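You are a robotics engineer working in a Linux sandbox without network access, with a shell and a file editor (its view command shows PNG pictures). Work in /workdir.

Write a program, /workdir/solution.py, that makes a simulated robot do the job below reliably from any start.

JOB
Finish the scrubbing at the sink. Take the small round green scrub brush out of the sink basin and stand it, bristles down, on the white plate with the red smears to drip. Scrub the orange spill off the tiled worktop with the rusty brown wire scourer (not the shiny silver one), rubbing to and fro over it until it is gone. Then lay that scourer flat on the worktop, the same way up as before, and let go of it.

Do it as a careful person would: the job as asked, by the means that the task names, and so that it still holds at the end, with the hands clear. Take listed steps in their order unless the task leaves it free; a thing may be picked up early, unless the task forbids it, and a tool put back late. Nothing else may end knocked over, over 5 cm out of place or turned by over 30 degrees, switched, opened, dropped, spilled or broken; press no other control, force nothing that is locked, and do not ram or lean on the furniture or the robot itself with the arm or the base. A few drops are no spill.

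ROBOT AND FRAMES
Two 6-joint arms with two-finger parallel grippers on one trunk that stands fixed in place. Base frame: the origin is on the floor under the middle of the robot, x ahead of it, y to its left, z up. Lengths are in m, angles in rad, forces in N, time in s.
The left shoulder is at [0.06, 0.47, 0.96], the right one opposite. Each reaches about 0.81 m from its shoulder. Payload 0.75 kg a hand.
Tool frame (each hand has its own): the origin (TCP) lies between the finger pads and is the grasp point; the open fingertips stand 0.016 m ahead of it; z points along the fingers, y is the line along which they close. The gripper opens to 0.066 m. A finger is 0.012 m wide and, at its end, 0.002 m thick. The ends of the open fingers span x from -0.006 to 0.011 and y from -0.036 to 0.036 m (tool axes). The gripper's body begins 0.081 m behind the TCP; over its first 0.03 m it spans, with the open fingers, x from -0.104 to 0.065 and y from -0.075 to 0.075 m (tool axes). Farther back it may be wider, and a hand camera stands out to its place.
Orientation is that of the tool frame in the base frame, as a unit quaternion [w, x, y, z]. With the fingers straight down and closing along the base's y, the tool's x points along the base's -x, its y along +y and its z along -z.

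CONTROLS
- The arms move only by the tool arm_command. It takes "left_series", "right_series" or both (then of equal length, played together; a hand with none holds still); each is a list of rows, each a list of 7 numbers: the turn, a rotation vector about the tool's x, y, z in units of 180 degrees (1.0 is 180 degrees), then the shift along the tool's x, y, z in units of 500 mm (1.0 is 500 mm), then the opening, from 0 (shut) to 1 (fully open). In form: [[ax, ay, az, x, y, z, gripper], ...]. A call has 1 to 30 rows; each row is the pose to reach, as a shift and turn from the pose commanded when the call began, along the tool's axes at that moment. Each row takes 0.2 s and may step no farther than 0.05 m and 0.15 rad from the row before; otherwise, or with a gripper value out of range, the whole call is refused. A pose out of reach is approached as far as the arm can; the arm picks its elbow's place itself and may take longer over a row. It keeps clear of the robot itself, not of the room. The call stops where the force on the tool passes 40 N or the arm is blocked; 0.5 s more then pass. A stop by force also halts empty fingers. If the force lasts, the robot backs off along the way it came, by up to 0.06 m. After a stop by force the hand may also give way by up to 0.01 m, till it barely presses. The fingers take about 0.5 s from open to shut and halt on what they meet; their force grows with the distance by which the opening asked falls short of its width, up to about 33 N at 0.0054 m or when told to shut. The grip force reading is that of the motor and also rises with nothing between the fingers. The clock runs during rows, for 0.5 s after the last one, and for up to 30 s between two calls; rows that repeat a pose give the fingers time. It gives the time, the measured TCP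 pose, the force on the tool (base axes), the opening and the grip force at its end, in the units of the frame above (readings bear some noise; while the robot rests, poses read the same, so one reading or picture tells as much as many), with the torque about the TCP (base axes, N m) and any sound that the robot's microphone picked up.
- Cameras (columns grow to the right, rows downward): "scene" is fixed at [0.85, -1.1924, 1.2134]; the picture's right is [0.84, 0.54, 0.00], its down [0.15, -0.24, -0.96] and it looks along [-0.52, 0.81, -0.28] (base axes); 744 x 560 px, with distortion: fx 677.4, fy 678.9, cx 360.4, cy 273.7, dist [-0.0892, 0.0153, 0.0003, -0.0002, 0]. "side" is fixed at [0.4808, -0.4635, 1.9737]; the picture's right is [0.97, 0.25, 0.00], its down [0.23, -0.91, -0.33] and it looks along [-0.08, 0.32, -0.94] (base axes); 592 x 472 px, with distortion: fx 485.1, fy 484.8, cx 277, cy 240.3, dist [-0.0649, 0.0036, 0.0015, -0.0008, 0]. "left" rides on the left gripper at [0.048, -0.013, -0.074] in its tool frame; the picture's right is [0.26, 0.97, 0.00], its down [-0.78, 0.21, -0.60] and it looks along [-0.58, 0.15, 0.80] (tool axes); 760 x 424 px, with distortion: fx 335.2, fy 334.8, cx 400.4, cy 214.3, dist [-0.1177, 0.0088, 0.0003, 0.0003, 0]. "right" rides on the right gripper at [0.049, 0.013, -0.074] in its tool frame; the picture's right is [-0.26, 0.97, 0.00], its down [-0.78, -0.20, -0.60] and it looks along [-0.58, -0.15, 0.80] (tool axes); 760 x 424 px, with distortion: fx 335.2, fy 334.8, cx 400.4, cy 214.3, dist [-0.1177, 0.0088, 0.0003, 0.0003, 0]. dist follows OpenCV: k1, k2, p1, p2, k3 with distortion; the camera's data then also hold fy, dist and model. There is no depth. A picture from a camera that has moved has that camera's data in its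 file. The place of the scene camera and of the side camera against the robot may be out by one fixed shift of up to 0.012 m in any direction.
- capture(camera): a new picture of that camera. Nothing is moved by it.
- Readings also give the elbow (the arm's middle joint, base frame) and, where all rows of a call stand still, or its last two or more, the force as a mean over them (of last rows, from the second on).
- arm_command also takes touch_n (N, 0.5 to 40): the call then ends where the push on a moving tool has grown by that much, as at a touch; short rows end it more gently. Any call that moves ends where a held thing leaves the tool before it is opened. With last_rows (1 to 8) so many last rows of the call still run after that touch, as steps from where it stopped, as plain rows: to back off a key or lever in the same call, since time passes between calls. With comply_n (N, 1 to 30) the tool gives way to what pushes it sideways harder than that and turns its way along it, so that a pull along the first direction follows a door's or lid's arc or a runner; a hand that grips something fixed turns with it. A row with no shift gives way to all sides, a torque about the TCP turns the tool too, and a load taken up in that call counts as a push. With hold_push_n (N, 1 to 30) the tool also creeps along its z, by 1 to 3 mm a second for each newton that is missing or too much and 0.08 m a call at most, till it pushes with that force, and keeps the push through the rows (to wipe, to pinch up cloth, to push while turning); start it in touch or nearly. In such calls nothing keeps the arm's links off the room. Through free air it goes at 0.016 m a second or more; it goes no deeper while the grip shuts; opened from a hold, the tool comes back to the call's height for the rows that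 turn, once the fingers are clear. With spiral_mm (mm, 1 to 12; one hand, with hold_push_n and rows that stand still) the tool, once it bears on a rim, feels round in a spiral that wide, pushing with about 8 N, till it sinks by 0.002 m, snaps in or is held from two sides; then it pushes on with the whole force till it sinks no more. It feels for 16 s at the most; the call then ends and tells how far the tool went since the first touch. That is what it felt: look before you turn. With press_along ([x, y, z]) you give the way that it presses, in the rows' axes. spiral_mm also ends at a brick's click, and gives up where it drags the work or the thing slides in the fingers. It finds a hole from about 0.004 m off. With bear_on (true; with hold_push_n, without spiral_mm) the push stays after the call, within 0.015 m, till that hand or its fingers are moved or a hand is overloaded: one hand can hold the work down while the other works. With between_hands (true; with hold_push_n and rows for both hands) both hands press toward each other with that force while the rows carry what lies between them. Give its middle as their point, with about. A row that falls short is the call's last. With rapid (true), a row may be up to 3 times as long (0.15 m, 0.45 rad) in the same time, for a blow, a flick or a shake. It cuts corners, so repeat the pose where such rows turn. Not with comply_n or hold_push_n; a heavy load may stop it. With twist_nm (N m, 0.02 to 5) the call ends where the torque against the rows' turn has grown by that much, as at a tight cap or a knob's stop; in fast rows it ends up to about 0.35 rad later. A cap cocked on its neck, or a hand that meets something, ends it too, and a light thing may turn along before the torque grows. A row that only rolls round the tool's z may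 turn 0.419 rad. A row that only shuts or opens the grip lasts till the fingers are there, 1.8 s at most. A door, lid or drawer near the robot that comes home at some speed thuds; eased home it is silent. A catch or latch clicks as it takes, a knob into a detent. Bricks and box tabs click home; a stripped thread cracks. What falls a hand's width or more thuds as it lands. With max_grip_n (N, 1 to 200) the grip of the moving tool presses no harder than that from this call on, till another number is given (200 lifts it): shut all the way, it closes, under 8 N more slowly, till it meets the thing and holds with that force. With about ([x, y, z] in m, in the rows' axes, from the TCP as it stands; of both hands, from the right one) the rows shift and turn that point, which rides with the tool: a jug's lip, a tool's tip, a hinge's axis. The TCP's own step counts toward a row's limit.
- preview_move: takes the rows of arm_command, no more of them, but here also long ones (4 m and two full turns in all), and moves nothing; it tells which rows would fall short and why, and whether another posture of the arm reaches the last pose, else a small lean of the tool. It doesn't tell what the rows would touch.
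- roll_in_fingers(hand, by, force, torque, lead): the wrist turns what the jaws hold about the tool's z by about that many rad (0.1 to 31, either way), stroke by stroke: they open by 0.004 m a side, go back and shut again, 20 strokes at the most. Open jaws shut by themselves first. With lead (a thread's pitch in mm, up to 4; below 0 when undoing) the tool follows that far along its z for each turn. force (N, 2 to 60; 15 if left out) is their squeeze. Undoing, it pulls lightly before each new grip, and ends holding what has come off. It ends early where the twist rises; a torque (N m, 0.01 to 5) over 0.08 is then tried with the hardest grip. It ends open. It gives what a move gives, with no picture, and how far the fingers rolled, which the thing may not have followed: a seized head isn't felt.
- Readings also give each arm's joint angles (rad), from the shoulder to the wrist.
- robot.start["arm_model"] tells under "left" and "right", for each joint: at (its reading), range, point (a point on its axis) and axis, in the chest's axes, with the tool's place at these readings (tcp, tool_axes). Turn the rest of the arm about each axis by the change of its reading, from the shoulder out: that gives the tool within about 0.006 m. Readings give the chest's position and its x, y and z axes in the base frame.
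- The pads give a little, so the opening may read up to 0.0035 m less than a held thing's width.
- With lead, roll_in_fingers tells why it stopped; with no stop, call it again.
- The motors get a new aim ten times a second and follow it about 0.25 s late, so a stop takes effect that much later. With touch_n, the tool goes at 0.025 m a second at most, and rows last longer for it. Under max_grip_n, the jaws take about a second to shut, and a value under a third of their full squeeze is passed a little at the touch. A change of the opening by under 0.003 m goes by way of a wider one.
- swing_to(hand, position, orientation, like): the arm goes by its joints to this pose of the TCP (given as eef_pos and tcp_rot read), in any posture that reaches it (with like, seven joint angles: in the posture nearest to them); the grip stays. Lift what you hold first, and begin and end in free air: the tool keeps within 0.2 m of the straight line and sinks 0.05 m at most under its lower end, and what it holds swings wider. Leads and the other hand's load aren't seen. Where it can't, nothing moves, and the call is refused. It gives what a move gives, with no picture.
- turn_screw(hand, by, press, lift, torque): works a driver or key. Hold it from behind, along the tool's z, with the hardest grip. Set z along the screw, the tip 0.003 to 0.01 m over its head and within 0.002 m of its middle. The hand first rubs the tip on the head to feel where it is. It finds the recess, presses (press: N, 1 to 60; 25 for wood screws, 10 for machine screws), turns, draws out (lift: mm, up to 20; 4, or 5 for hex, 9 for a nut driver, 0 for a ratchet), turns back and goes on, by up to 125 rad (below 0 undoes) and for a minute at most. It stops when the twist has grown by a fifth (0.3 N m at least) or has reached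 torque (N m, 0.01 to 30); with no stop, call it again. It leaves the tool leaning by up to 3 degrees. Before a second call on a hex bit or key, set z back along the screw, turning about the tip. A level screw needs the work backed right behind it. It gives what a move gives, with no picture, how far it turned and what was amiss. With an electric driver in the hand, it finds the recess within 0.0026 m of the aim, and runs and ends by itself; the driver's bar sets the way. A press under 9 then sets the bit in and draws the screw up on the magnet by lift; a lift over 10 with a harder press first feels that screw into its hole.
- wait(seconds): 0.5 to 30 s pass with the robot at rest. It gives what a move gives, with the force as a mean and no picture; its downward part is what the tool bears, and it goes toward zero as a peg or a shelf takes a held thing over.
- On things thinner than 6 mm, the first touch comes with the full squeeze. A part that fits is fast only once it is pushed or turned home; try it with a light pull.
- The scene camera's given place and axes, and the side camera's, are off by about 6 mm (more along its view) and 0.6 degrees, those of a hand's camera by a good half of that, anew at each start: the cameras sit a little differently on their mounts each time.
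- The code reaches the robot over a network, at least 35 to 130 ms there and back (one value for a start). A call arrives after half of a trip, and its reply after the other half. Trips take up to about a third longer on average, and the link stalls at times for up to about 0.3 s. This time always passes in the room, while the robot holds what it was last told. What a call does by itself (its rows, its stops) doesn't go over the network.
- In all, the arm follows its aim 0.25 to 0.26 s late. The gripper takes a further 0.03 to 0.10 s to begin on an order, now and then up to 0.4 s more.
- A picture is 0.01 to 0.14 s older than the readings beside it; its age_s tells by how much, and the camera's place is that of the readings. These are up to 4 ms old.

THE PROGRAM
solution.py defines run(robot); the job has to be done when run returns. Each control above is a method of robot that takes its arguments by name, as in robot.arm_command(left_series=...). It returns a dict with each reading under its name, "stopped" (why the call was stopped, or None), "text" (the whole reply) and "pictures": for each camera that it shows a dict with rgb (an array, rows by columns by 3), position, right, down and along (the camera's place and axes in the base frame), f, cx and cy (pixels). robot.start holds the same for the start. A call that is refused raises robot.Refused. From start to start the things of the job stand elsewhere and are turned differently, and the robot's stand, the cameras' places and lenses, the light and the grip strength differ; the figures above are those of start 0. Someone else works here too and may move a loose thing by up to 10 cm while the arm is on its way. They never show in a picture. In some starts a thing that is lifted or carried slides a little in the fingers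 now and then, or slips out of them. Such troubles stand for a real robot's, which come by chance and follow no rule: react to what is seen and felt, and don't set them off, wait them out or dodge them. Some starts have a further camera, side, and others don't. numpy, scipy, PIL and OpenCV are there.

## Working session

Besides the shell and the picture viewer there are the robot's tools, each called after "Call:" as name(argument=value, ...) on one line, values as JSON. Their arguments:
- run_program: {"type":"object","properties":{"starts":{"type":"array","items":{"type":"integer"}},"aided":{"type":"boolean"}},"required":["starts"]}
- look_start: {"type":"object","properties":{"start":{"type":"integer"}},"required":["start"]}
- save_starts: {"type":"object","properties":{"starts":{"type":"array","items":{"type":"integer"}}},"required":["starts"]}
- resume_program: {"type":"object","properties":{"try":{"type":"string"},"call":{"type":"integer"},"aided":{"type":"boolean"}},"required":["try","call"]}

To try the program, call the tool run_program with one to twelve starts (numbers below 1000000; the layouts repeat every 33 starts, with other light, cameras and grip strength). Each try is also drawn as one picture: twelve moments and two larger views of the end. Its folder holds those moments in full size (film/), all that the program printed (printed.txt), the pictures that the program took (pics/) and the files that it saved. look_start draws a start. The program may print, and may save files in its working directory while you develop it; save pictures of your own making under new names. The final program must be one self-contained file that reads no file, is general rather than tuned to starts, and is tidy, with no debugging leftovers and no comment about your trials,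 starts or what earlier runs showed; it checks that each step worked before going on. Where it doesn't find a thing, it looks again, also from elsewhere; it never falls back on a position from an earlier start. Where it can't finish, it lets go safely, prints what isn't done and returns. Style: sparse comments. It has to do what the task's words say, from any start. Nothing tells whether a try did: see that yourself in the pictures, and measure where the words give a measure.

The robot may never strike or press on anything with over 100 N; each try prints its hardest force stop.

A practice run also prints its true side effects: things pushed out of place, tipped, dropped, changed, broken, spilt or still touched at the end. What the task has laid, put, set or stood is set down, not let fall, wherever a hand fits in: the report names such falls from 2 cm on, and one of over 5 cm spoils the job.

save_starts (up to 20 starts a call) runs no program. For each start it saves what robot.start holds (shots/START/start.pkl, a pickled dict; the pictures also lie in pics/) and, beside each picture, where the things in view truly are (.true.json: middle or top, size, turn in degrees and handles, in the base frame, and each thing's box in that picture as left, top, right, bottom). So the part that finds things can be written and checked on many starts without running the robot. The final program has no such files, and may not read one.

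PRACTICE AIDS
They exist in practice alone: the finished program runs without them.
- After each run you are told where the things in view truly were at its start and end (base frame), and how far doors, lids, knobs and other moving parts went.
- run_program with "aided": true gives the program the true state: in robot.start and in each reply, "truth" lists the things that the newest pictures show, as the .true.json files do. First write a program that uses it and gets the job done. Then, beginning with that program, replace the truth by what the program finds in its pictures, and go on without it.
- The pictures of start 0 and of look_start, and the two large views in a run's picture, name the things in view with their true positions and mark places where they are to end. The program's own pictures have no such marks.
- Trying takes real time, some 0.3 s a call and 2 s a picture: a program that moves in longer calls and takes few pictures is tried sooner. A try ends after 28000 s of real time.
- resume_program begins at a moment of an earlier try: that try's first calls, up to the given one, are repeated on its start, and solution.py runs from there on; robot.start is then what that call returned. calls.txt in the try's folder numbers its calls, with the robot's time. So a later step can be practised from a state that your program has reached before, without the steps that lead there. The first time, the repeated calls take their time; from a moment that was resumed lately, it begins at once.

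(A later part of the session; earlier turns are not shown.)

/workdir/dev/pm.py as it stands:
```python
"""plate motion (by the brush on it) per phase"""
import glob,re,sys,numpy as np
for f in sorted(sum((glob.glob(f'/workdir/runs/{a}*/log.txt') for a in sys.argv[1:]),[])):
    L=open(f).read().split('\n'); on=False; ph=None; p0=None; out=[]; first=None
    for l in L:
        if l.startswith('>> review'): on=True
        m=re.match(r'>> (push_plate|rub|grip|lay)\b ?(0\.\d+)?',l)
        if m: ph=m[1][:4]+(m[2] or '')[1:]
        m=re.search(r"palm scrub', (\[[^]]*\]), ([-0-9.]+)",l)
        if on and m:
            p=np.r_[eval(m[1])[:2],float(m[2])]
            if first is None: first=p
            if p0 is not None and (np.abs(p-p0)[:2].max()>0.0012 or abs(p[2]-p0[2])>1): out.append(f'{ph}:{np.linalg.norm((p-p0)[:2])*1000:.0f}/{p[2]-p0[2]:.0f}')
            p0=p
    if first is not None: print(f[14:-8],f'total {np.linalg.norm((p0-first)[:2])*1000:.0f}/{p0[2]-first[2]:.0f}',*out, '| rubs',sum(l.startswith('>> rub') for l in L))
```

```bash
cd /workdir; sed -n 222,330p src/20_arm.py; sed -n 1,22p src/70_scrubjob.py
```

```text
        for position, axes in waypoints:
            rotation = turn_of(axes @ start_axes.T)
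            count = int(np.ceil(max(np.linalg.norm(position - start) / step, np.linalg.norm(rotation) / 0.11) - 1e-6))
            for share in np.linspace(0, 1, count + 1)[1:]:
                between, between_axes = start + (position - start) * share, turn(rotation * share) @ start_axes
                span = self.posture(between, between_axes)[1] - self.shoulder
                poses.append((between - unit(span) * max(np.linalg.norm(span) - 0.6, 0), between_axes))
            start, start_axes = position, axes
        return poses or [(start, start_axes)]

    def through(self, waypoints, step=0.03, then=None):
        """Returns why it ended early, or None. A soft thing may be told lost while it is still held."""
        poses, why = self.poses(waypoints, step), None
        for _ in range(20):
            why = self.play(poses[:30], then if len(poses) <= 30 else None)
            if why is None and len(poses) > 30:
                poses = poses[30:]
            elif why and 'left the tool' in why and self.opening != SHUT and (then or not self.has_lost_hold):
                poses = self.poses(poses[int(re.search(r'\d+', why)[0]) - 1:] or poses[-1:], step)
            else:
                break
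        return why

    def move(self, position, axes=None, **options):
        return self.through([(position, self.aim_axes if axes is None else axes)], **options)

    def shift(self, offset, **options):
        return self.move(self.aim + offset, **options)

    def jaws(self, opening):
        return self.move(self.aim, then=opening)

    def settle(self, position, axes, tolerance=0.0015):
        """Bring the measured pose, which the soft joints leave off the aim, to the one asked."""
        for _ in range(3):
            error = position - self.position
            if np.linalg.norm(error) < tolerance:
                break
            lead = np.clip(self.aim + error - position, [-0.02, -0.02, -0.011], 0.03)
            why = self.move(position + lead, axes @ self.axes.T @ self.aim_axes, step=0.015)
            if why:
                return why
        return None

    def travel(self, position, axes, room, height):
        """Up to the height, across and down; drawn in or straightened where the room or the reach needs it."""
        def above(point, frame):
            frames = frame, attitude(self.bearing(point) + self.swivel(point, frame), 0.1)
            return [(at_height(point[:2] - inward * heading(self.bearing(point)), max(point[2], height)), frame)
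                    for frame in frames for inward in (0, 0.04, 0.08, 0.12)]

        def route(first, last):
            yaws = [self.bearing(point) + self.swivel(point, frame) for point, frame in (first, last)]
            unwind = [((first[0] + last[0]) / 2, attitude(np.mean(yaws)))] if np.ptp(yaws) > 2.4 else []
            return [first, *unwind, last, (position, axes)]

        def cost(first, last):
            places, frames = map(np.array, zip(*self.poses(route(first, last), 0.02)))
            gap = np.minimum(self.clearance(places, frames, room), room(places) - 0.02)
            turning = np.linalg.norm(first[1] - self.aim_axes) + np.linalg.norm(last[1] - axes)
            return ((0.2 + (np.maximum(0.035 - gap, 0) / 0.01) ** 2 + 1.0 * ~self.reaches(places, frames)).sum()
                    + 2 * (turning > 0.01))

        for step in (0.03 if self.opening == OPEN else 0.018, 0.012):
            firsts, lasts = above(self.aim, self.aim_axes), above(position, axes)
            last = min(lasts, key=lambda last: cost(firsts[0], last))
            first = min(firsts, key=lambda first: cost(first, last))
            last = min(lasts, key=lambda last: cost(first, last))
            why = self.through(route(first, last), step)
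            if why is None or np.linalg.norm(self.position - position) < 0.02:
                return
            if 'left the tool' in why:
                raise Failed(f'the {self.side} hand lost what it held')
        raise Failed(f'the {self.side} arm stopped on its way: {why}')

    def viewpoint(self, point, distance, room, lowest, slant, best_tilt):
        """A pose from which the camera sees the point between the fingers, slant off their line."""
        swivel, tilt, scale = (values.ravel() for values in np.meshgrid(
            np.arange(-1.5, 1.51, 0.15), np.arange(-0.6, 0.81, 0.1), np.arange(0.7, 2.01, 0.1)))
        axes = attitude(self.bearing(point) + swivel, tilt)
        sight = axes @ np.r_[-np.sin(slant) * unit(self.eye[:2]), np.cos(slant)]
        position = point - sight * distance * scale[:, None] - axes @ self.eye
        gap = self.clearance(position, axes, room)
        over_rim = point - sight * max(RIM_Z - point[2], 0) / -np.minimum(sight[:, 2:], -0.1)
        if point[2] < WORKTOP_Z - 0.05:
            gap = np.minimum(gap, room(over_rim) + 0.01)
        cost = (swivel ** 2 + ((tilt - best_tilt) / 0.6) ** 2 + (np.log(scale) / 0.3) ** 2
                + (np.maximum(0.05 - gap, 0) / 0.01) ** 2)
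        cost[~self.reaches(position, axes) | (position[:, 2] < lowest)] = np.inf
        best = np.argmin(cost)
        if cost[best] > 20:
            raise Failed(f'the {self.side} hand has no view of the place')
        return position[best], axes[best]

    def touch_down(self, expected):
        """Lower the hand till it no longer follows; True if that is near the expected height of the TCP."""
        missed = 0.0
        while (height := self.position[2]) > expected - 0.02:
            step = np.clip(0.5 * (height - expected), 0.004, 0.02)
            why = self.shift(-step * UP, step=0.005)
            sunk = height - self.position[2]
            missed = 0.0 if sunk > 0.6 * step else missed + step - sunk
            near = self.position[2] < expected + 0.012
            if why or missed > (0.006 if near else 0.025) or (near and self.reading[self.side + '_force'][2] > 18):
                return near
        return False
class ScrubJob:
    """The scourer is wider than the open jaws, so they slide on and off it sideways while the other hand stops it."""

    def __init__(self, kitchen):
        self.kitchen = kitchen
        self.arm, self.helper = kitchen.worker, kitchen.helper
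        self.lag, self.lead = 0.004, 0.0
        self.meeting = self.mismatch = None
        self.plate_goal = kitchen.spill.first_plate
        # The height at which each TCP reads when its fingertips touch the worktop.
        self.levels = {self.arm: WORKTOP_Z + FINGERTIP, self.helper: WORKTOP_Z + FINGERTIP}

    def spot(self, place, reach):
        kitchen = self.kitchen
        view = kitchen.look_at(kitchen.nearer(place), at_height(place, SCOURER_Z), 0.32)
        view.hidden |= view.behind([at_height(kitchen.plate, WELL_Z)], [0.8 * PLATE_RADIUS])
        return find_scourer(view, place, reach, least=0.62)

    def seek(self, expected):
        around = [[-0.01, 0.35], [0.1, 0.35], [-0.04, 0.15], [-0.01, 0.5], [-0.06, 0.3], [0.06, 0.2], [0.25, 0.4]]
        for place in [*expected, *(self.kitchen.sink.corner + around)]:
            scourer = self.spot(place, 0.22)
```

```bash
cd /workdir; cat src/33_spill.py src/40_plan.py src/50_kitchen.py
```

```text
def yellow_map(view, points):
    """How yellow the worktop is at a grid of points, and where that was seen."""
    colour = logs(view)
    yellow = view.sample(colour[..., 1] - colour[..., 2], points)
    red = view.sample(colour[..., 0] - colour[..., 1], points)
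    seen = view.sample(~morph(view.hidden, cv2.MORPH_DILATE, 4), points) > 0.99
    return np.where(seen, np.minimum(blur(yellow, 0.7), 3 * red), 0), seen


class Spill:
    """The broadest patch of orange on the worktop near the plate."""

    CELL = 0.002

    def __init__(self, view, plate):
        self.first_plate = plate
        self.points = grid(plate, 0.3, self.CELL, WORKTOP_Z)
        yellow, seen = yellow_map(view, self.points)
        body = cv2.erode(cv2.medianBlur(yellow, 5), disc(0.018 / self.CELL), borderValue=0)
        peak = np.unravel_index(np.argmax(body), body.shape)
        distance = apart(self.points, self.points[peak])
        self.surround = (distance > 0.09) & (distance < 0.16)
        yellow -= np.median(np.r_[0, yellow[seen & self.surround]])
        self.contrast = np.median(yellow[distance < 0.018])
        wet = morph(yellow > 0.5 * self.contrast, cv2.MORPH_OPEN, 1)
        self.dirty = self.ever_dirty = next((blob for blob in blobs(wet, 1) if blob[peak]), distance < 0.018)
        self.middle = self.cells.mean(0)
        self.found = self.contrast > 0.08
        self.whole = seen[self.near(self.dirty, 0.006)].all()

    @property
    def cells(self):
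        return self.points[self.dirty][:, :2]

    @property
    def gone(self):
        return self.dirty.sum() * self.CELL ** 2 < SPECK

    def near(self, mask, distance):
        return morph(mask, cv2.MORPH_DILATE, distance / self.CELL)

    def gap(self, plate):
        return apart(self.cells, plate).min(initial=1) - PLATE_RADIUS

    def review(self, view, plate):
        """Update what is in sight, which is returned; the spill may have been thinned or pushed aside."""
        yellow, seen = yellow_map(view, self.points)
        yellow -= np.median(np.r_[0, yellow[seen & self.surround]])
        pale, strong = (morph(yellow > share * self.contrast, cv2.MORPH_OPEN, 1) for share in (0.3, 0.48))
        seen &= apart(self.points, plate) > PLATE_RADIUS
        wet = (pale & self.near(self.dirty, 0.01)) | (strong & self.near(self.ever_dirty, 0.025))
        self.dirty = np.where(seen, wet, self.dirty)
        self.ever_dirty = self.ever_dirty | self.dirty
        return seen
class Sink:
    """The sink with its tap and the worktop round it."""

    def __init__(self, corner):
        self.corner = np.array(corner[:2])
        self.spout = SPOUT + at_height(corner, 0)
        self.ledge = at_height(self.corner + LEDGE, RIM_Z)
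        self.beside = at_height(self.corner + BESIDE_SINK, WORKTOP_Z)

    def inside(self, points):
        """How far inside the basin's walls."""
        taper = 0.015 * np.clip((RIM_Z - points[..., 2]) / (RIM_Z - BASIN_Z), 0, 1)
        return -box_distance(points, self.corner + BASIN_MIDDLE, BASIN_HALF, 0.06) - taper

    def margin(self, places):
        """How far places on the worktop lie from its front edge and from a strip along the sink."""
        x, y = np.moveaxis(places[..., :2] - self.corner, -1, 0)
        step = np.hypot(np.maximum(x - FRONT_STEP[0], 0), np.maximum(y - FRONT_STEP[1], 0))
        return np.minimum(np.minimum(x - FRONT_EDGE, y - 0.025), step)

    def inland(self, places):
        """The places, moved in from the worktop's edge where needed."""
        trials = places[:, None] + np.arange(0, 0.1, 0.002)[:, None]
        return trials[np.arange(len(places)), np.argmax(self.margin(trials) > EDGE_MARGIN - 0.006, axis=1)]

    def distance(self, points):
        inside, above = self.inside(points), points[..., 2] - RIM_Z
        walls = np.hypot(np.maximum(inside, 0), np.maximum(above, 0)) + np.minimum(np.maximum(inside, above), 0)
        arch = np.clip(points, self.spout, self.spout + [0.22, 0, 0.2])
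        stem = np.clip(points, self.spout + [0.21, -0.12, -0.25], self.spout + [0.22, 0, 0])
        tap = np.minimum(np.linalg.norm(points - arch, axis=-1), np.linalg.norm(points - stem, axis=-1)) - 0.03
        return np.minimum(np.minimum(walls, tap), points[..., 2] - BASIN_Z)


def seat(axes, back=0.0):
    """From the TCP to the middle of the brush in the fingers; a leaning hand takes it less deep."""
    return 0.002 * axes[..., 0] + (back - 0.006 + 0.03 * np.abs(axes[..., 2, 1:2])) * axes[..., 2]


def rightings(brush, axes):
    """The tool's axes, turned so as to stand the brush up; one that is upside down is first laid on its side."""
    if brush.axis[2] < -0.7:
        return [turn(sign * 1.45 * axes[:, 1]) @ axes for sign in (1, -1)]
    if brush.upright:
        return [axes]
    hinge = unit(np.cross(brush.axis, UP))
    return [turn(hinge * (np.arccos(brush.axis[2]) - short)) @ axes for short in (0.1, 0.3, 0.5)]


def brush_grips(arm, sink, brush):
    """The costs and tool axes of the grips in which the camera sees the cap, best first."""
    swivel, tilt, lean = (np.radians(values.ravel()) for values in np.meshgrid(
        np.arange(-135, 136, 5), np.arange(-45, 56, 5), np.arange(-15, 16, 5)))
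    axes = attitude(arm.bearing(brush.middle) + swivel, tilt, lean)
    stations = [brush.middle - seat(axes, back) for back in (0.0, 0.06)]
    gap = np.min([arm.clearance(station, axes, sink.distance) for station in stations], axis=0)
    reached = np.all([arm.reaches(station, axes) for station in stations], axis=0)
    seen = unit(axes @ arm.eye - seat(axes, 0.06)) @ brush.axis > -0.6
    closing = axes[..., 1] @ (turn(UP * brush.yaw) if brush.upright else brush.axes)
    width = 2 * np.linalg.norm(unit(closing[:, :2]) * BRUSH_HALF, axis=1)
    cost = ((width - 2 * BRUSH_HALF[1]) / 0.001 + (np.hypot(lean, closing[:, 2]) / 0.18) ** 2 + (swivel / 1.6) ** 2
            + (np.maximum(0.035 - gap, 0) / 0.011) ** 2 + ((tilt - 0.3) / 0.55) ** 2)
    square = np.abs(closing[:, 2]) < (0.27 if brush.upright else 0.06)
    picks = np.flatnonzero(reached & seen & square & (gap > -0.002))
    return [(cost[pick], axes[pick]) for pick in picks[np.argsort(cost[picks])]]


def plan_brush_move(arm, sink, brush, goal):
    """The best (cost, tool axes at the brush, at the goal); on the bare worktop it may lie, its cap toward the arm."""
    grip, turns = goal + UP * BRUSH_GRIP_HEIGHT, turn(UP * np.radians(np.arange(0, 360, 5))[:, None])
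    grips = brush_grips(arm, sink, brush)
    moves = ((cost, axes, end) for cost, axes in grips for end in rightings(brush, axes))
    lying = [(cost + 60, axes, None) for cost, axes in grips if goal[2] == WORKTOP_Z]
    for cost, axes, end in itertools.chain(moves, lying):
        ends = turns @ (axes if end is None else end)
        usable = (arm.reaches(grip, ends) & arm.reaches(grip + 0.03 * UP, ends)
                  & (arm.clearance(grip, ends, sink.distance) > (0.02 if goal[2] < WORKTOP_Z else 0.0)))
        if usable.any():
            awkward = turns @ brush.axis @ level(arm.bearing(goal)) if end is None else np.abs(arm.swivel(grip, ends))
            return cost, axes, ends[usable][np.argmin(awkward[usable])]
    return np.inf, None, None


def plan_drag(arm, sink, brush):
    """The tool's axes and its offset from the brush's middle with the fingertips on its top, and the way to drag."""
    swivel, tilt, lean = (values.ravel() for values in np.meshgrid(
        np.arange(-1.6, 1.61, 0.2), np.arange(-0.4, 1.2, 0.01), [-0.3, 0, 0.3]))
    axes = attitude(arm.bearing(brush.middle) + swivel, tilt, lean)
    toward = arm.shoulder if brush.upright else sink.corner + BASIN_MIDDLE - [0.08, 0]
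    way = unit(at_height(toward, brush.middle[2]) - brush.middle)
    offsets = (BRUSH_HEIGHT - BRUSH_GRIP_HEIGHT) * UP - axes @ TIP_CORNERS.mean(0)
    places = brush.middle + offsets + 0.008 * way
    usable = arm.reaches(places, axes) & (arm.clearance(places, axes, sink.distance) > 0)
    if brush.floor != BASIN_Z or not usable.any():
        raise Failed('the brush is out of reach')
    best = np.argmin(np.where(usable, np.abs(swivel) + 3 * np.abs(lean) - 0.1 * tilt, np.inf))
    return axes[best], offsets[best], way


def plan_meeting(holder, helper, sink, plate, near):
    """A place for the scourer that both hands reach from opposite sides, and the heading from helper to holder."""
    places = grid(plate - [0.15, 0], 0.3, 0.01, SCOURER_Z).reshape(-1, 3)
    places = places[(sink.margin(places) > 0.05) & (apart(places, plate) > PLATE_RADIUS + 0.055), None]
    swivels = np.arange(-0.6, 0.61, 0.1)
    yaws = helper.bearing(places.T).T + swivels
    stop, aside, back = attitude(yaws, STOP_TILT), attitude(yaws, ASIDE_TILT), level(yaws)
    first, last = (places + along * back - stop @ TIP for along in (-STOP_GAP, 0.015))
    gripped = places + 0.045 * back
    reached = (holder.reaches(gripped + 0.04 * UP, attitude(yaws))
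               & holder.reaches(places, attitude(yaws)) & holder.reaches(places - 0.06 * aside[..., 2], aside)
               & helper.reaches(first, stop) & helper.reaches(last, stop))
    stretch = np.linalg.norm(helper.posture(last, stop)[1] - helper.shoulder, axis=-1)
    margin = np.minimum(sink.margin(places), sink.margin(gripped))
    gap = np.minimum(apart(gripped, plate), apart(places - 0.04 * back, plate)) - PLATE_RADIUS
    cost = (apart(places, near) / 0.05 + ((swivels + 0.15 * holder.outward) / 0.5) ** 2
            + (np.maximum(0.08 - margin, 0) / 0.01) ** 2 + (np.maximum(stretch - 0.55, 0) / 0.02) ** 2
            + (np.maximum(0.075 - gap, 0) / 0.01) ** 2)
    best = np.unravel_index(np.argmin(np.where(reached, cost, np.inf)), cost.shape)
    if not reached[best]:
        raise Failed('there is no place for the scourer that both hands reach')
    return places[best[0], 0], yaws[best]


def plan_push(arms, start, goal, standoff, keep_off, blind=False):
    """The arm, its yaw and the way back from the thing, to push it along with the open fingers."""
    course = np.arctan2(*(start - goal)[1::-1])
    options = []
    for arm, aside, flip in itertools.product(arms, np.arange(-0.7, 0.71, 0.1), (0, np.pi)):
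        back, yaw = level(course + aside), course + aside + flip
        ends = [at_height(end, WORKTOP_Z + 0.04) + standoff * back for end in (start, goal)]
        attitudes = [arm.upright(end, yaw) for end in ends]
        if all(arm.reaches(end, axes) for end, axes in zip(ends, attitudes)):
            slope = max(np.hypot(*axes[:2, 2]) for axes in attitudes)
            crowding = sum(max(PLATE_RADIUS + 0.06 - apart(end, place), 0) for end in ends for place in keep_off)
            awkward = abs(arm.swivel(ends[0], attitudes[0])) / 10 if blind else flip
            options.append(((aside / 0.5) ** 2 + awkward + (slope / 0.15) ** 2 + crowding / 0.005, arm, yaw, back))
    if not options:
        raise Failed('neither hand can get behind the thing')
    return min(options, key=lambda option: option[0])[1:]


def skirt(places, centre, radius):
    """The places, moved out of the circle where needed."""
    return centre + unit(places - centre) * np.maximum(apart(places, centre), radius)[..., None]


def plan_lanes(arm, spill, sink, plates, gap, lead):
    """The TCP's lanes, lead beyond the scourer's: level arcs round the shoulder, then along the plate and the edge."""
    def scourer(places):
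        return places - lead * unit(places - arm.shoulder[:2])

    def allowed(places):
        gaps = np.min([apart(scourer(places), plate) for plate in plates], axis=0) - PLATE_RADIUS
        return (sink.margin(places) > EDGE_MARGIN) & (gaps > gap)

    radii, bearing = apart(spill.cells, arm.shoulder) + lead, arm.bearing(spill.middle)
    half = max(np.ptp(radii) / 2, 0.018)
    radii = (radii.min() + radii.max()) / 2 + np.linspace(-half, half, int(half / 0.011) + 2)
    spokes = heading(bearing + np.linspace(0.4, -0.4, 200) * np.sign(bearing - arm.bearing(plates[0])))
    places, cells = spill.points[..., :2], KDTree(spill.cells)
    borders = cv2.findContours(allowed(places).astype(np.uint8), cv2.RETR_LIST, cv2.CHAIN_APPROX_NONE)[0]
    lines = [arm.shoulder[:2] + radius * spokes for radius in radii]
    for line in lines + [places[border[:, 0, 1], border[:, 0, 0]] for border in borders]:
        line = line[allowed(line) & (cells.query(scourer(line))[0] < 0.028)]
        for lane in np.split(line, 1 + np.flatnonzero(apart(line[1:], line[:-1]) > 0.01)):
            if len(lane) > 8:
                yield lane[np.linspace(0, len(lane) - 1, len(lane) // 12 + 2).astype(int)]


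def plan_aside(arm, view, points, sink, plate):
    """A safe place on the worktop where the arm hides the fewest of the points from the other hand's view."""
    def cost(place):
        cover = arm.cover(view, place, attitude(arm.bearing(place)))
        return view.sample(morph(cover, cv2.MORPH_DILATE, 6), points[None]).mean() + 0.1 * apart(place, arm.position)

    places = grid(plate - [0.25, 0], 0.15, 0.015, SCOURER_Z).reshape(-1, 3)
    return min(places[(sink.margin(places) > 0.038) & (apart(places, plate) > PLATE_RADIUS + 0.045)
                      & (apart(places, view.pivot) > 0.16) & arm.reaches(places, attitude(arm.bearing(places.T)))],
               key=cost, default=arm.position)
class Kitchen:
    """The two arms, and where they have found the sink, the plate and the spill."""

    def __init__(self, robot):
        self.robot = robot
        self.left, self.right = Arm(robot, 'left'), Arm(robot, 'right')
        self.left.other, self.right.other = self.right, self.left
        self.worker = self.helper = None
        self.sink = self.plate = self.spill = self.lookout = None
        # What to add to places seen from the helper's lookout to get them as the worker sees them.
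        self.mismatch = np.zeros(3)

    def room(self, points):
        if self.sink is None:
            return np.minimum(points[..., 2] - RIM_Z, np.maximum(0.58 - points[..., 0], 1.12 - points[..., 2]))
        return self.sink.distance(points)

    def fixed_views(self):
        for camera in ('side', 'scene'):
            if camera in self.robot.start['pictures']:
                yield View(self.robot.capture(camera=camera)['pictures'][camera])

    def nearer(self, place):
        return min((self.left, self.right), key=lambda arm: apart(arm.shoulder, place))

    def park(self, arm):
        if arm.wedged:
            raise Failed('the open fingers would carry the scourer off')
        place = at_height(arm.shoulder + [0.25, 0, 0], 1.08)
        if np.linalg.norm(arm.position - place) > 0.03:
            arm.travel(place, attitude(0), self.room, ROAM_Z)

    def make_way(self, arm):
        other = arm.other
        if other.outward * (other.shoulder[1] - other.position[1]) > 0.05:
            self.park(other)

    def look_at(self, arm, point, distance, lowest=ROAM_Z, tilt=STEEP_VIEW):
        pose = arm.viewpoint(point, distance, self.room, lowest, 0.47, tilt)
        self.make_way(arm)
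        arm.travel(*pose, self.room, lowest)
        return arm.look()

    def seek_white(self, arm, edge, guesses, distance, name):
        for guess in guesses:
            for least in (0.45, 0.4, 0.33):
                view = self.look_at(arm, at_height(guess, RIM_Z), distance)
                place, share = edge.locate(view, guess)
                if share > least and apart(place, guess) < 0.05:
                    return place[:2], view
                if share < 0.2:
                    break
                guess = place
        raise Failed(f'the {name} was not found')

    def find_plate(self):
        guesses = self.plate + np.array([[0, 0], [-0.08, 0.05], [0, -0.08]])
        self.plate, view = self.seek_white(self.worker, plate_edge(self.sink), guesses, 0.24, 'plate')
        return view

    def look_out(self):
        """The helper's picture from its lookout, and whether it told where the plate is now."""
        self.helper.travel(*self.lookout, self.room, ROAM_Z)
        view = self.helper.look()
        view.position, view.pivot = view.position + self.mismatch, view.pivot + self.mismatch
        view.hidden |= self.worker.cover(view, self.worker.position, self.worker.axes)
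        plate, share = plate_edge(self.sink, 0.104, 100.0).locate(view, self.plate)
        if found := share > 0.23 + apart(plate, self.plate):
            self.plate = plate[:2]
        return view, found

    def overlook(self):
        """The picture from the lookout; where that doesn't tell the plate's place, the worker looks for it."""
        view, found = self.look_out()
        if not found and self.worker.opening == OPEN:
            self.find_plate()
        return view

    def survey(self):
        self.park(self.left)
        ahead = np.array([[0.42, -0.1], [0.42, -0.3], [0.42, 0.1]])
        hints = (sink_edge().locate(view, ahead[0])[0] for view in self.fixed_views())
        corner, view = self.seek_white(self.right, sink_edge(), itertools.chain(hints, ahead), 0.3, 'sink')
        self.sink = Sink(corner)
        self.plate = plate_edge(self.sink).locate(view, corner + [0.15, 0.2])[0][:2]
        self.worker = self.nearer(self.plate - [0, 0.02])
        self.helper = self.worker.other
        self.find_spill(Spill(view, self.plate).middle)

    def find_spill(self, guess):
        def room(points):
            return np.minimum(self.room(points), np.minimum(apart(points, guess), apart(points, plate)) - 0.12)

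        for distance, beside in zip((0.38, 0.42, 0.46, 0.46), ([-0.15, 0], [0, 0.15], [0.15, 0], [0, 0])):
            self.find_plate()
            self.park(self.worker)
            plate = self.plate
            between = at_height(0.65 * guess + 0.35 * plate, WORKTOP_Z)
            self.lookout = self.helper.viewpoint(between, distance, room, 1.09, 0.7, STEEP_VIEW)
            seen, share = plate_edge(self.sink, 0.04).locate(self.look_out()[0], self.plate)
            if share > 0.25 and apart(plate, seen) < 0.05:
                self.mismatch += at_height(plate, 0) - seen
                self.plate = plate
                self.spill = Spill(self.look_out()[0], plate)
                if self.spill.found and self.spill.whole:
                    return
                guess = self.spill.middle if self.spill.found else plate + beside
        raise Failed('the spill was not found')
```

```bash
cd /workdir; cat src/60_brushjob.py; cat dev/dbg.py
```

```text
class BrushJob:
    """From the basin to the plate, by way of the sink's corner where one grip can't do it."""

    def __init__(self, kitchen):
        self.kitchen = kitchen

    def floor_under(self, point):
        return BASIN_Z if self.kitchen.sink.inside(point) > 0 else WELL_Z

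    def glimpses(self, view):
        """Where the green things in a picture would lie in the basin or near the plate."""
        kitchen = self.kitchen
        for blob in green_blobs(view):
            deep, high = (view.on_plane(np.argwhere(blob).mean(0)[::-1], z + 0.04)[0] for z in (BASIN_Z, WORKTOP_Z))
            if kitchen.sink.inside(deep) > -0.03:
                yield deep
            elif kitchen.sink.inside(high) < 0 and apart(high, kitchen.plate) < 0.45:
                yield high

    def hints(self):
        kitchen = self.kitchen
        for view in kitchen.fixed_views():
            yield from self.glimpses(view)
        for quarter in ([-1, 1], [1, 1], [-1, -1], [1, -1]):
            yield at_height(kitchen.sink.corner + BASIN_MIDDLE + 0.5 * BASIN_HALF * quarter, BASIN_Z + 0.04)
        for offset in ([0, 0], [-0.17, -0.1], [-0.17, 0.15]):
            yield at_height(kitchen.plate + offset, WORKTOP_Z + 0.04)

    def search(self, expected, tilt):
        kitchen, hints, tried = self.kitchen, self.hints(), []
        while (point := expected.pop() if expected else next(hints, None)) is not None:
            tried.append(point)
            try:
                view = (kitchen.look_at(kitchen.right, point, 0.36, CARRY_Z, tilt) if point[2] < WORKTOP_Z
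                        else kitchen.look_at(kitchen.worker, point, 0.24, ROAM_Z, tilt))
            except Failed:
                continue
            brush = find_brush(view, (BASIN_Z, WELL_Z))
            fresh = [place for place in self.glimpses(view) if np.linalg.norm(place - tried, axis=1).min() > 0.06]
            if brush is not None and (brush.share > 0.9 or not fresh):
                return brush
            expected += fresh
        return None

    def seek(self, expected):
        """From above, then at a slant: a brush that is upside down hides its cap."""
        brush = self.search(list(expected), STEEP_VIEW) or self.search(list(expected), SLANTED_VIEW)
        if brush is None:
            raise Failed('the brush was not found')
        return brush

    def choose(self, brush):
        """The arm to take it with, if one can, and where to."""
        kitchen, sink = self.kitchen, self.kitchen.sink
        options = [(0, kitchen.worker, at_height(kitchen.plate, WELL_Z))]
        if brush.upright:
            options += [(3 if brush.floor == BASIN_Z else 50, kitchen.right, sink.ledge)]
        else:
            options += [(-3, kitchen.right, at_height(sink.corner + BASIN_MIDDLE + offset, BASIN_Z))
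                        for offset in ([0.03, -0.1], [0.03, 0.1], [0.08, 0]) if brush.floor == BASIN_Z]
            options += [(30, arm, sink.beside) for arm in (kitchen.left, kitchen.right)]
        costs = [penalty + plan_brush_move(arm, sink, brush, goal)[0] for penalty, arm, goal in options]
        return options[np.argmin(costs)][1:] if min(costs) < np.inf else (None, None)

    def draw_near(self, brush):
        """Drag a brush that lies too far off or too near a wall for a grip."""
        kitchen, arm = self.kitchen, self.kitchen.right
        axes, offset, way = plan_drag(arm, kitchen.sink, brush)
        kitchen.make_way(arm)
        arm.travel(brush.middle + offset + 0.025 * (UP + way), axes, kitchen.room, CARRY_Z)
        seen = find_brush(arm.look(), [brush.floor]) or brush
        if apart(seen.middle, brush.middle) < 0.02:
            arm.jaws(DRAGGING)
            arm.settle(seen.middle + offset + 0.015 * UP, axes, 0.004)
            arm.touch_down(seen.middle[2] + offset[2])
            arm.shift(0.05 * way + 0.008 * UP, step=0.006)
            arm.shift(0.04 * UP, then=OPEN)

    def pick(self, arm, brush, goal):
        """Returns the tool axes in which to set it down."""
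        kitchen = self.kitchen
        kitchen.make_way(arm)
        for alignment in (0.96, 0.96, 0.5):
            _, axes, end = plan_brush_move(arm, kitchen.sink, brush, goal)
            if axes is None:
                raise Failed('the brush is out of reach')
            planned = brush
            arm.travel(brush.middle - seat(axes, 0.091) + 0.014 * axes[:, 0], axes, kitchen.room, CARRY_Z)
            for back in (0.061, 0.042, 0.0):
                brush = find_brush(arm.look(), [planned.floor])
                if brush is None:
                    raise Failed('the brush is no longer where it was')
                leeway = 0.03 if arm.reaches(brush.middle, axes) else 0.008
                if apart(brush.middle, planned.middle) > leeway or brush.axis @ planned.axis < alignment:
                    break
                arm.settle(brush.middle - seat(axes, back), axes)
            else:
                arm.jaws(SHUT)
                self.check_hold(arm)
                return end
        raise Failed('the brush keeps moving')

    def check_hold(self, arm):
        if arm.has_lost_hold:
            raise Failed('the brush is not in the fingers')

    def carry(self, arm, goal, axes):
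        grip = goal + UP * BRUSH_GRIP_HEIGHT - seat(axes)
        height = CARRY_Z if max(goal[2], arm.position[2]) > BASIN_Z + 0.1 else BASIN_Z + 0.08
        arm.travel(at_height(grip, height), axes, self.kitchen.room, height)
        self.check_hold(arm)
        arm.settle(grip + 0.028 * UP, axes, 0.004)
        self.check_hold(arm)

    def centre_over_plate(self, arm, axes):
        kitchen = self.kitchen
        for _ in range(3):
            kitchen.overlook()
            if apart(arm.position + seat(arm.axes), kitchen.plate) < 0.015:
                return
            self.carry(arm, at_height(kitchen.plate, WELL_Z), axes)

    def put(self, arm):
        """Stand it, if it is held, on what is under it, and draw the open fingers back."""
        if arm.opening == SHUT and arm.width > 0.03:
            arm.touch_down(self.floor_under(arm.position) + BRUSH_GRIP_HEIGHT - seat(arm.axes)[2])
        arm.jaws(OPEN)
        arm.shift(-arm.aim_axes[:, 2] * 0.07, step=0.012)

    def is_done(self, brush):
        kitchen = self.kitchen
        if not brush.upright or apart(brush.middle, kitchen.plate) > 0.05:
            return False
        brush = find_brush(kitchen.find_plate(), [WELL_Z])
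        return brush is not None and brush.upright and apart(brush.middle, kitchen.plate) < 0.035

    def do(self, expected):
        for _ in range(11):
            brush = self.seek(expected)
            if self.is_done(brush):
                return
            arm, goal = self.choose(brush)
            if arm is None:
                self.draw_near(brush)
                expected = [brush.middle]
                continue
            try:
                axes = self.pick(arm, brush, goal)
                self.carry(arm, goal, axes)
                if goal[2] == WELL_Z:
                    self.centre_over_plate(arm, axes)
            except Failed as trouble:
                print(f'Trying again: {trouble}.')
            last = arm.position if arm.opening == SHUT else brush.middle
            self.put(arm)
            expected = [at_height(last, self.floor_under(last) + BRUSH_GRIP_HEIGHT)]
        raise Failed('the brush would not stand on the plate')
import time as _time, traceback as _tb
_LOG = []
def _log(*a):
    _LOG.append(' '.join(str(x) for x in a))
    with open('log.txt', 'a') as f: f.write(_LOG[-1] + '\n')
def _fmt(x):
    if isinstance(x, np.ndarray):
        if x.shape == (3, 3):
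            y, l, t = np.degrees(Rotation.from_matrix(x @ FINGERS_DOWN).as_euler('ZXY')); return f'<y{y:.0f} t{-t:.0f} l{l:.0f}>'
        return str(np.round(x, 4).tolist()) if x.size < 8 else f'arr{x.shape}'
    if isinstance(x, (float, np.floating)): return f'{x:.4g}'
    if isinstance(x, (tuple, list)): return '(' + ', '.join(_fmt(i) for i in x[:5]) + ')'
    if isinstance(x, Arm): return x.side
    if type(x).__name__ in ('Brush', 'Scourer'): return type(x).__name__ + '{' + ' '.join(k + '=' + _fmt(v) for k, v in vars(x).items() if k not in ('foot',)) + '}'
    if x is None or isinstance(x, (int, str, bool, np.bool_)): return str(x)
    return type(x).__name__
def _trace(owner, name, enter=False):
    f = owner[name] if isinstance(owner, dict) else getattr(owner, name)
    def g(*a, **k):
        if enter: _log('>>', name, *[_fmt(x) for x in a[1:]])
        try: r = f(*a, **k)
        except Failed as e:
            _log('!!', name, e); raise
        if r is not None or not enter: _log('   ==', name, _fmt(r))
        return r
    if isinstance(owner, dict): owner[name] = g
    else: setattr(owner, name, g)
class _Proxy:
    def __init__(s, r):
        s.r = r; s.start = dict(r.start); s.Refused = r.Refused; s.n = 0
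        if s.start['time'] > 0:
            s.start.setdefault('arm_model', {'left': {'point': [[0.06, 0.47, -0.048], [0.06, 0.47, 0.0]]}, 'right': {'point': [[0.06, -0.47, -0.0481], [0.06, -0.47, 0.0]]}})
            s.start['pictures'] = {c: r.capture(camera=c)['pictures'][c] for c in ('left', 'right', 'scene')}
    def __getattr__(s, name):
        def call(**k):
            s.n += 1
            if s.n > 900: raise RuntimeError('too many calls')
            try: r = getattr(s.r, name)(**k)
            except s.Refused as e:
                _log('!! refused', name, e); raise
            if name == 'swing_to': _log(f'#{s.n} swing', k['position'], r[k['hand'] + '_eef_pos'], r['stopped'])
            if 'out of reach' in r.get('text', ''): _log('   --', [l[50:200] for l in r['text'].split('\n') if 'out of reach' in l])
            if name == 'capture':
                _log(f'#{s.n} pic', k['camera'], *[(t['name'][:10], t['centre'], t.get('yaw'), t.get('tilt')) for t in r.get('truth') or [] if 'palm' in t['name'] or 'rusty' in t['name']])
            return r
        return call
_play = Arm.play
def _lplay(a, poses, then=None):
    o = {} if then is None else {'then': then}
    why = _play(a, poses, then); r = a.reading; h = a.side
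    _log(f'#{a.robot.n} {h[0]} n{len(poses)} t{r["time"]}', r[h + '_eef_pos'], _fmt(a.axes), 'lag', ((a.position - poses[-1][0]) * 1000).round(1).tolist(), 'F', r[h + '_force'], 'w', r[h + '_grip_width'], r[h + '_finger_force'], o or '', (why or '')[:200])
    return why
Arm.play = _lplay
_rv = Spill.review
def _review(s, *a):
    r = _rv(s, *a); _log('   == residue', s.dirty.sum(), 'hidden', (s.dirty & ~r).sum(), _fmt(s.cells.mean(0) - s.middle) if s.dirty.any() else ''); return r
Spill.review = _review
for _n in ('find_brush', 'plan_brush_move', 'find_scourer', 'plan_meeting', 'plan_push', 'sight_scourer', 'plan_aside'):
    if _n in globals(): _trace(globals(), _n)
_trace(WhiteEdge, 'locate')
_si = Spill.__init__
def _sp(s, *a):
    _si(s, *a); _log('   == spill', _fmt(s.middle), 'contrast %.2f' % s.contrast, len(s.cells), s.whole)
Spill.__init__ = _sp
for _c in [c for c in list(globals().values()) if isinstance(c, type) and c.__name__ in ('Job', 'Kitchen', 'BrushJob', 'ScrubJob')]:
    for _n, _f in list(vars(_c).items()):
        if callable(_f) and not _n.startswith('_') and _n not in ('room', 'other', 'fixed_views', 'nearer', 'distance', 'hints', 'check_hold', 'make_way', 'watch', 'skim', 'take_to', 'back_off', 'hover', 'look_out', 'course', 'peek', 'rise', 'floor_under', 'glimpses'): _trace(_c, _n, True)
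_run = run
def run(robot):
    t0 = _time.time()
    try: _run(_Proxy(robot))
    except Exception:
        _log(_tb.format_exc()); print(_tb.format_exc()[-500:] if "Failed" not in _tb.format_exc()[-150:] else "")
    print('real %.0f s;' % (_time.time() - t0), 'failures:', sorted({l.split(' ', 2)[2] for l in _LOG if l.startswith('!!')}))
```

```bash
cd /workdir/dev; cat lg.sh; ./lg.sh 084_start156 ">> bare_spill" ">> lay" | cut -c1-190 | head -150
```

```text
#!/bin/bash
# lg.sh RUN from-regex to-regex [nth]
awk -v A="$2" -v B="$3" -v N=${4:-1} 'f && $0~B{exit} $0~A{k++; if(k==N)f=1} f' /workdir/runs/$1/log.txt | grep -v "locate\|== inspect\|>> inspect\|>> ahead\|== look_at\|== advance" | sed "s/('palm scrub[^)]*) //; s/ t[0-9.]* \[/ [/; s/<y\([-0-9]*\) t\([-0-9]*\) l[-0-9]*>/y\1 t\2/; s/F \[[^,]*, [^,]*, \([^]]*\)\]/Fz \1/; s/\b0\././g; s/, / /g; s/ None None//; s/('worn rusty' /S/; s/ *== find_scourer /f/; s/ *== ahead /A/; s/ w .066[0-9]* [.0-9]*//; s/ w .0659 [.0-9]*//; s/ .9205//" | cut -c1-120 | awk '/^#[0-9]* pic/{sub(/^#[0-9]* pic /,""); printf " | %s", $0; next} /^[fA][-.0-9\[N]/{printf " %s", $0; next} {printf "\n%s", $0}' | sed 's/  */ /g'; echo

>> bare_spill None
>> push_plate [.5838 .1295]
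 == plan_push (left 6.158 [-.9921 .1251 .0])
#77 l n14 [.4323 .1503 .9775] y-7 t-0 lag [-1.5 1.8 4.5] Fz -4.5 
>> land left [.4338 .1485 .973] y-7 t-0
#78 l n1 [.4377 .1457 .967] y-7 t1 lag [2.4 -.9 8.5] Fz 5.9 
#79 l n1 [.4335 .1488 .9553] y-7 t-0 lag [2.1 -.6 .8] Fz 3.7 
#80 l n1 [.4321 .1495 .958] y-7 t-1 lag [.4 .4 -4.2] Fz -8.6 
#81 l n2 [.435 .1473 .9392] y-7 t1 lag [1.6 -.7 6.0] Fz 5.4 
#82 l n3 [.4352 .1472 .9298] y-7 t1 lag [1.8 -.8 6.7] Fz 5.8 
#83 l n2 [.4353 .1468 .9238] y-7 t1 lag [1.9 -1.2 6.1] Fz 6.6 
#84 l n1 [.4352 .147 .9203] y-7 t1 lag [1.8 -1.0 6.6] Fz 6.7 
#85 l n1 [.4356 .1471 .9201] y-7 t1 lag [2.2 -.9 10.4] Fz 13.3 
#86 l n1 [.4356 .1471 .9202] y-7 t1 lag [2.2 -.9 14.5] Fz 17.0 
#87 l n10 [.484 .1381 .9229] y-7 t0 lag [-3.3 -3.6 2.7] Fz -4.1 
#88 l n7 [.4631 .145 .9836] y-7 t-1 lag [.6 .2 -6.6] Fz -9.2 
>> review None
>> park left
#89 l n13 [.3108 .4703 1.084] y-0 t2 lag [.9 .2 4.0] Fz 5.8 
>> overlook
#90 r n1 [.2709 -.116 1.122] y64 t11 lag [-5.1 -.8 -3.6] Fz -2.1 | right S[.342 .352 .92] 76.0 0)
 == overlook View
 == residue 3346 hidden 0 [.0005 .0045]
>> seek ()
>> spot [.3786 .3247] .22
>> look_at left [.3786 .3247] .32
>> park right
#92 r n12 [.3042 -.4696 1.0847] y-0 t1 lag [-5.7 .3 4.7] Fz 7.3 
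#93 l n6 [.3044 .3355 1.1386] y-24 t-5 lag [-.4 4.1 -1.3] Fz -10.4 | left S[.342 .352 .92] 76.0 0) f[.3454 .362]
 == spot [.3454 .362]
 == seek [.3454 .362]
>> grip [.3454 .362]
>> fetch [.3454 .362]
 == plan_meeting ([.3347 .1744] .9677)
>> herd left [.3454 .362] [.3347 .1744 .9205] .9677 [.5672 .8236 .0]
#95 l n14 [.3517 .369 .9878] y55 t-0 lag [.6 -1.3 4.8] Fz 6.8 | left S[.342 .352 .92] 76.0 0) f[.3437 .3586]
>> land left [.3693 .3957] y55 t-0
#97 l n3 [.3708 .394 .9638] y56 t-0 lag [2.2 -3.0 5.6] Fz 6.0 
#98 l n3 [.3681 .3954 .9304] y56 t-0 lag [1.0 -3.3 5.8] Fz 6.6 
#99 l n2 [.3693 .3953 .9233] y56 t-0 lag [2.2 -3.4 4.4] Fz 7.0 
#100 l n1 [.3696 .3959 .9197] y56 t-0 lag [2.5 -2.8 4.8] Fz 8.3 
#101 l n1 [.3698 .396 .9196] y56 t-0 lag [2.7 -2.7 8.7] Fz 20.4 
#102 l n1 [.3692 .3949 .9217] y56 t-0 lag [-.1 -.8 .6] Fz -7.1 
#103 l n1 [.3692 .3943 .923] y56 t-0 lag [-.1 -1.4 1.9] Fz -7.2 w .05 .0 {'then': .75} 
#104 l n15 [.3549 .2053 .9235] y56 t-0 lag [-.2 1.3 2.4] Fz -2.6 w .0491 .5 
#105 l n1 [.3553 .2044 .9238] y56 t0 lag [.2 .4 2.7] Fz -2.7 {'then': 1.0} 
 == fetch ([.3347 .1744] .9677)
#106 l n3 [.3558 .2028 .9252] y55 t-17 lag [.7 -1.2 4.1] Fz -.2 
#107 l n1 [.3557 .2027 .9253] y56 t-17 lag [.6 -1.3 4.2] Fz -.6 
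>> set_stop .9677 | left S[.328 .166 .921]) f[.325 .1719] A.03991
#109 r n21 [.2713 .0822 .9575] y55 t53 lag [-5.9 -6.5 -10.6] Fz 3.2 
>> sight [.3314 .1675] | right S[.328 .166 .921])
 == sight_scourer [.3318 .1672]
 == sight [.3318 .1672]
>> lower_tips [.3006 .1219] .016
#111 r n2 [.2896 .1067 .947] y55 t53 lag [-5.0 -6.4 -9.6] Fz 1.8 w .0213 .0 {'then': .33} 
#112 r n1 [.295 .1129 .9509] y55 t54 lag [-4.5 -6.5 -10.2] Fz 1.5 w .0213 .1 
#113 r n2 [.2966 .1168 .9382] y55 t55 lag [-2.9 -2.6 -3.6] Fz 5.5 w .0213 .1 
#114 r n1 [.2966 .1175 .9324] y56 t55 lag [-2.9 -1.9 -2.7] Fz 4.8 w .0213 .1 
>> feed .9677 | left S[.328 .166 .921]) f[.3252 .1726] A.03964
#116 r n4 [.307 .1307 .9245] y56 t55 lag [-3.9 -5.2 -10.6] Fz 3.3 w .0213 .1 | left S[.331 .171 .92]) f[.3283 .1766] A.03454
#118 r n5 [.3207 .1461 .9263] y55 t54 lag [-1.5 -6.3 -12.8] Fz 2.5 w .0211 .2 | left S[.339 .184 .921]) f[.3388 .1912] A.01815
#120 r n4 [.3358 .1588 .9298] y55 t54 lag [3.1 -8.8 -13.3] Fz 1.4 w .021 .0 | left S[.348 .196 .922]) f[.3503 .2049] A.002026
#122 r n2 [.3419 .1624 .9347] y55 t54 lag [6.0 -9.8 -11.0] Fz 1.3 w .0206 .1 | left S[.351 .203 .925]) f[.3566 .2133] A-.008361
 == feed -.008361
#124 l n1 [.3562 .2074 .9257] y55 t-17 lag [1.1 3.4 4.6] Fz .0 w .0401 9.1 {'then': .36} 
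#125 r n3 [.3284 .1453 .9328] y55 t54 lag [6.7 -6.4 -12.9] Fz -3.3 w .0209 .0 
#126 r n4 [.3023 .126 .9737] y56 t55 lag [-2.4 -1.0 -12.0] Fz -4.7 {'then': 1.0} 
#127 l n3 [.3559 .2046 .9246] y56 t-1 lag [.8 .6 3.5] Fz .3 w .0349 11.8 
>> scrub
#128 r n10 [.2684 -.1141 1.1185] y64 t11 lag [-7.6 1.1 -7.1] Fz -8.8 | right S[.35 .195 .922])
>> rub .041
#130 l n18 [.3069 .1439 .9234] y-53 t1 lag [1.8 2.4 3.8] Fz .5 w .0341 12.0 
#131 l n28 [.3088 .1443 .9215] y-53 t1 lag [3.7 2.8 4.4] Fz 1.8 w .0341 12.7 
#132 l n1 [.3086 .1211 .9244] y-54 t0 lag [1.3 2.8 3.8] Fz .4 w .034 12.0 
#133 l n30 [.3418 .1447 .9217] y-49 t1 lag [4.4 3.2 3.6] Fz 1.5 w .0331 13.3 
#134 l n2 [.3114 .1213 .9216] y-54 t1 lag [4.1 3.0 3.5] Fz 2.6 w .0331 12.9 
#135 l n1 [.3188 .1038 .9244] y-55 t1 lag [1.5 3.0 2.8] Fz .0 w .0329 12.1 
#136 l n30 [.3562 .1314 .9213] y-49 t0 lag [5.9 5.2 2.2] Fz 4.4 w .0332 13.2 
#137 l n2 [.3233 .1056 .9216] y-55 t0 lag [6.0 4.8 2.5] Fz .8 w .0331 12.5 
#138 l n2 [.3448 .097 .9257] y-53 t0 lag [-2.3 -.8 3.1] Fz .8 w .0328 11.8 
#139 l n30 [.3808 .1252 .9228] y-47 t0 lag [4.7 3.1 2.7] Fz -.1 w .0331 12.6 
#140 l n2 [.3519 .1008 .9231] y-52 t0 lag [4.8 3.0 3.0] Fz 1.4 w .0331 13.0 
#141 l n1 [.3624 .0854 .9241] y-52 t0 lag [-1.6 -.2 2.0] Fz -.5 w .0329 12.7 
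#142 l n24 [.3698 .0902 .9225] y-51 t1 lag [5.8 4.6 2.9] Fz 7.2 w .0331 13.2 
#143 l n1 [.3706 .0662 .9243] y-53 t0 lag [3.9 3.9 2.1] Fz -.6 w .0329 12.2 
#144 l n20 [.372 .0657 .9241] y-53 t0 lag [5.3 3.4 4.4] Fz .1 w .033 13.2 
#145 l n1 [.3701 .0401 .9249] y-54 t0 lag [3.4 2.6 4.2] Fz -.2 w .033 12.6 
#146 l n20 [.3746 .0422 .9223] y-54 t0 lag [7.9 4.7 4.1] Fz .0 w .0332 13.2 
#147 l n1 [.389 .0289 .9248] y-53 t0 lag [-1.8 -1.3 3.8] Fz -.5 w .0328 12.2 
#148 l n16 [.398 .0332 .924] y-53 t1 lag [7.2 3.0 5.5] Fz .5 w .0331 12.9 
#149 l n5 [.3181 .1067 .925] y-55 t1 lag [4.0 -.4 5.4] Fz 3.1 w .0329 12.5 
#150 l n1 [.3207 .102 .9239] y-55 t0 lag [.8 3.1 4.3] Fz .4 w .0329 12.8 
#151 l n16 [.3266 .0999 .9234] y-55 t1 lag [6.7 1.0 6.3] Fz 3.8 w .033 12.6 
#152 l n4 [.3959 .0283 .9231] y-53 t1 lag [2.0 -.6 4.3] Fz .3 w .0329 12.6 
#153 l n8 [.4024 .0305 .9223] y-52 t1 lag [8.5 1.6 6.0] Fz 2.2 w .033 12.9 
#154 l n3 [.4555 .0564 .92] y-46 t5 lag [-4.4 -4.5 .9] Fz 4.3 w .0316 12.2 
#155 l n24 [.4631 .0639 .9227] y-45 t5 lag [3.2 3.0 6.1] Fz -.5 w .0319 12.5 
 == plan_aside [.4838 .2509]
#156 l n8 [.4833 .2445 .9224] y-28 t0 lag [-.5 -6.4 3.4] Fz 2.6 w .0317 11.9 
#157 r n1 [.2676 -.1167 1.1291] y64 t12 lag [-8.4 -1.5 3.5] Fz -.2 | right S[.48 .24 .923])
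 == residue 3 hidden 3 [.0352 .0675]
 == plan_aside [.4822 .2577]
#159 l n1 [.4822 .2519 .9229] y-27 t1 lag [.0 -5.8 3.9] Fz 3.1 w .0317 12.4 
#160 r n1 [.2676 -.1166 1.1291] y64 t12 lag [-8.4 -1.4 3.5] Fz .3 | right S[.479 .248 .923])
 == residue 0 hidden 0 
>> let_go
```

```bash
cd /workdir/dev; python3 pm.py 084; cat ../runs/084_start152/printed.txt; ls ../runs/084_start152; grep -n "residue\|spill" ../runs/084_start152/log.txt ../runs/084_start175/log.txt
```

```text
084_start134 total 24/6 push:23/5 | rubs 1
084_start152 total 27/-3 push:27/-2 | rubs 1
084_start153 total 27/0 push:27/0 | rubs 1
084_start156 total 46/-15 push:29/1 rub.041:18/-16 | rubs 1
084_start158 total 23/-4 push:23/-4 | rubs 1
084_start163 total 24/1 push:24/1 | rubs 1
084_start171 total 15/2 push:15/2 | rubs 2
084_start172 total 30/2 push:30/2 | rubs 1
084_start173 total 28/-4 push:28/-4 | rubs 1
084_start174 total 25/-4 push:25/-4 | rubs 1
084_start175 total 33/-9 push:27/-1 rub.041:6/-8 | rubs 1
084_start176 total 27/6 push:19/6 push:9/0 | rubs 2
real 770 s; failures: []
calls.txt
film
film.png
log.txt
pics
printed.txt
solution.py
../runs/084_start152/log.txt:14:   == spill [0.4076, 0.1003] contrast 0.37 1940 False
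../runs/084_start152/log.txt:15:>> find_spill [0.4076, 0.1003]
../runs/084_start152/log.txt:36:   == spill [0.3931, 0.1161] contrast 0.36 2952 True
../runs/084_start152/log.txt:170:   == residue 3219 hidden 14 [-0.0005, 0.0008]
../runs/084_start152/log.txt:171:>> bare_spill None
../runs/084_start152/log.txt:192:   == residue 3188 hidden 0 [-0.0001, -0.0023]
../runs/084_start152/log.txt:326:   == residue 0 hidden 0 
../runs/084_start152/log.txt:370:   == residue 0 hidden 0 
../runs/084_start175/log.txt:14:   == spill [0.4029, 0.1547] contrast 0.38 2402 False
../runs/084_start175/log.txt:15:>> find_spill [0.4029, 0.1547]
../runs/084_start175/log.txt:36:   == spill [0.3934, 0.1636] contrast 0.37 2952 True
../runs/084_start175/log.txt:174:   == residue 3194 hidden 11 [-0.0009, 0.0012]
../runs/084_start175/log.txt:175:>> bare_spill None
../runs/084_start175/log.txt:196:   == residue 3276 hidden 0 [0.0002, 0.0009]
../runs/084_start175/log.txt:309:   == residue 0 hidden 0 
../runs/084_start175/log.txt:355:   == residue 0 hidden 0 
```

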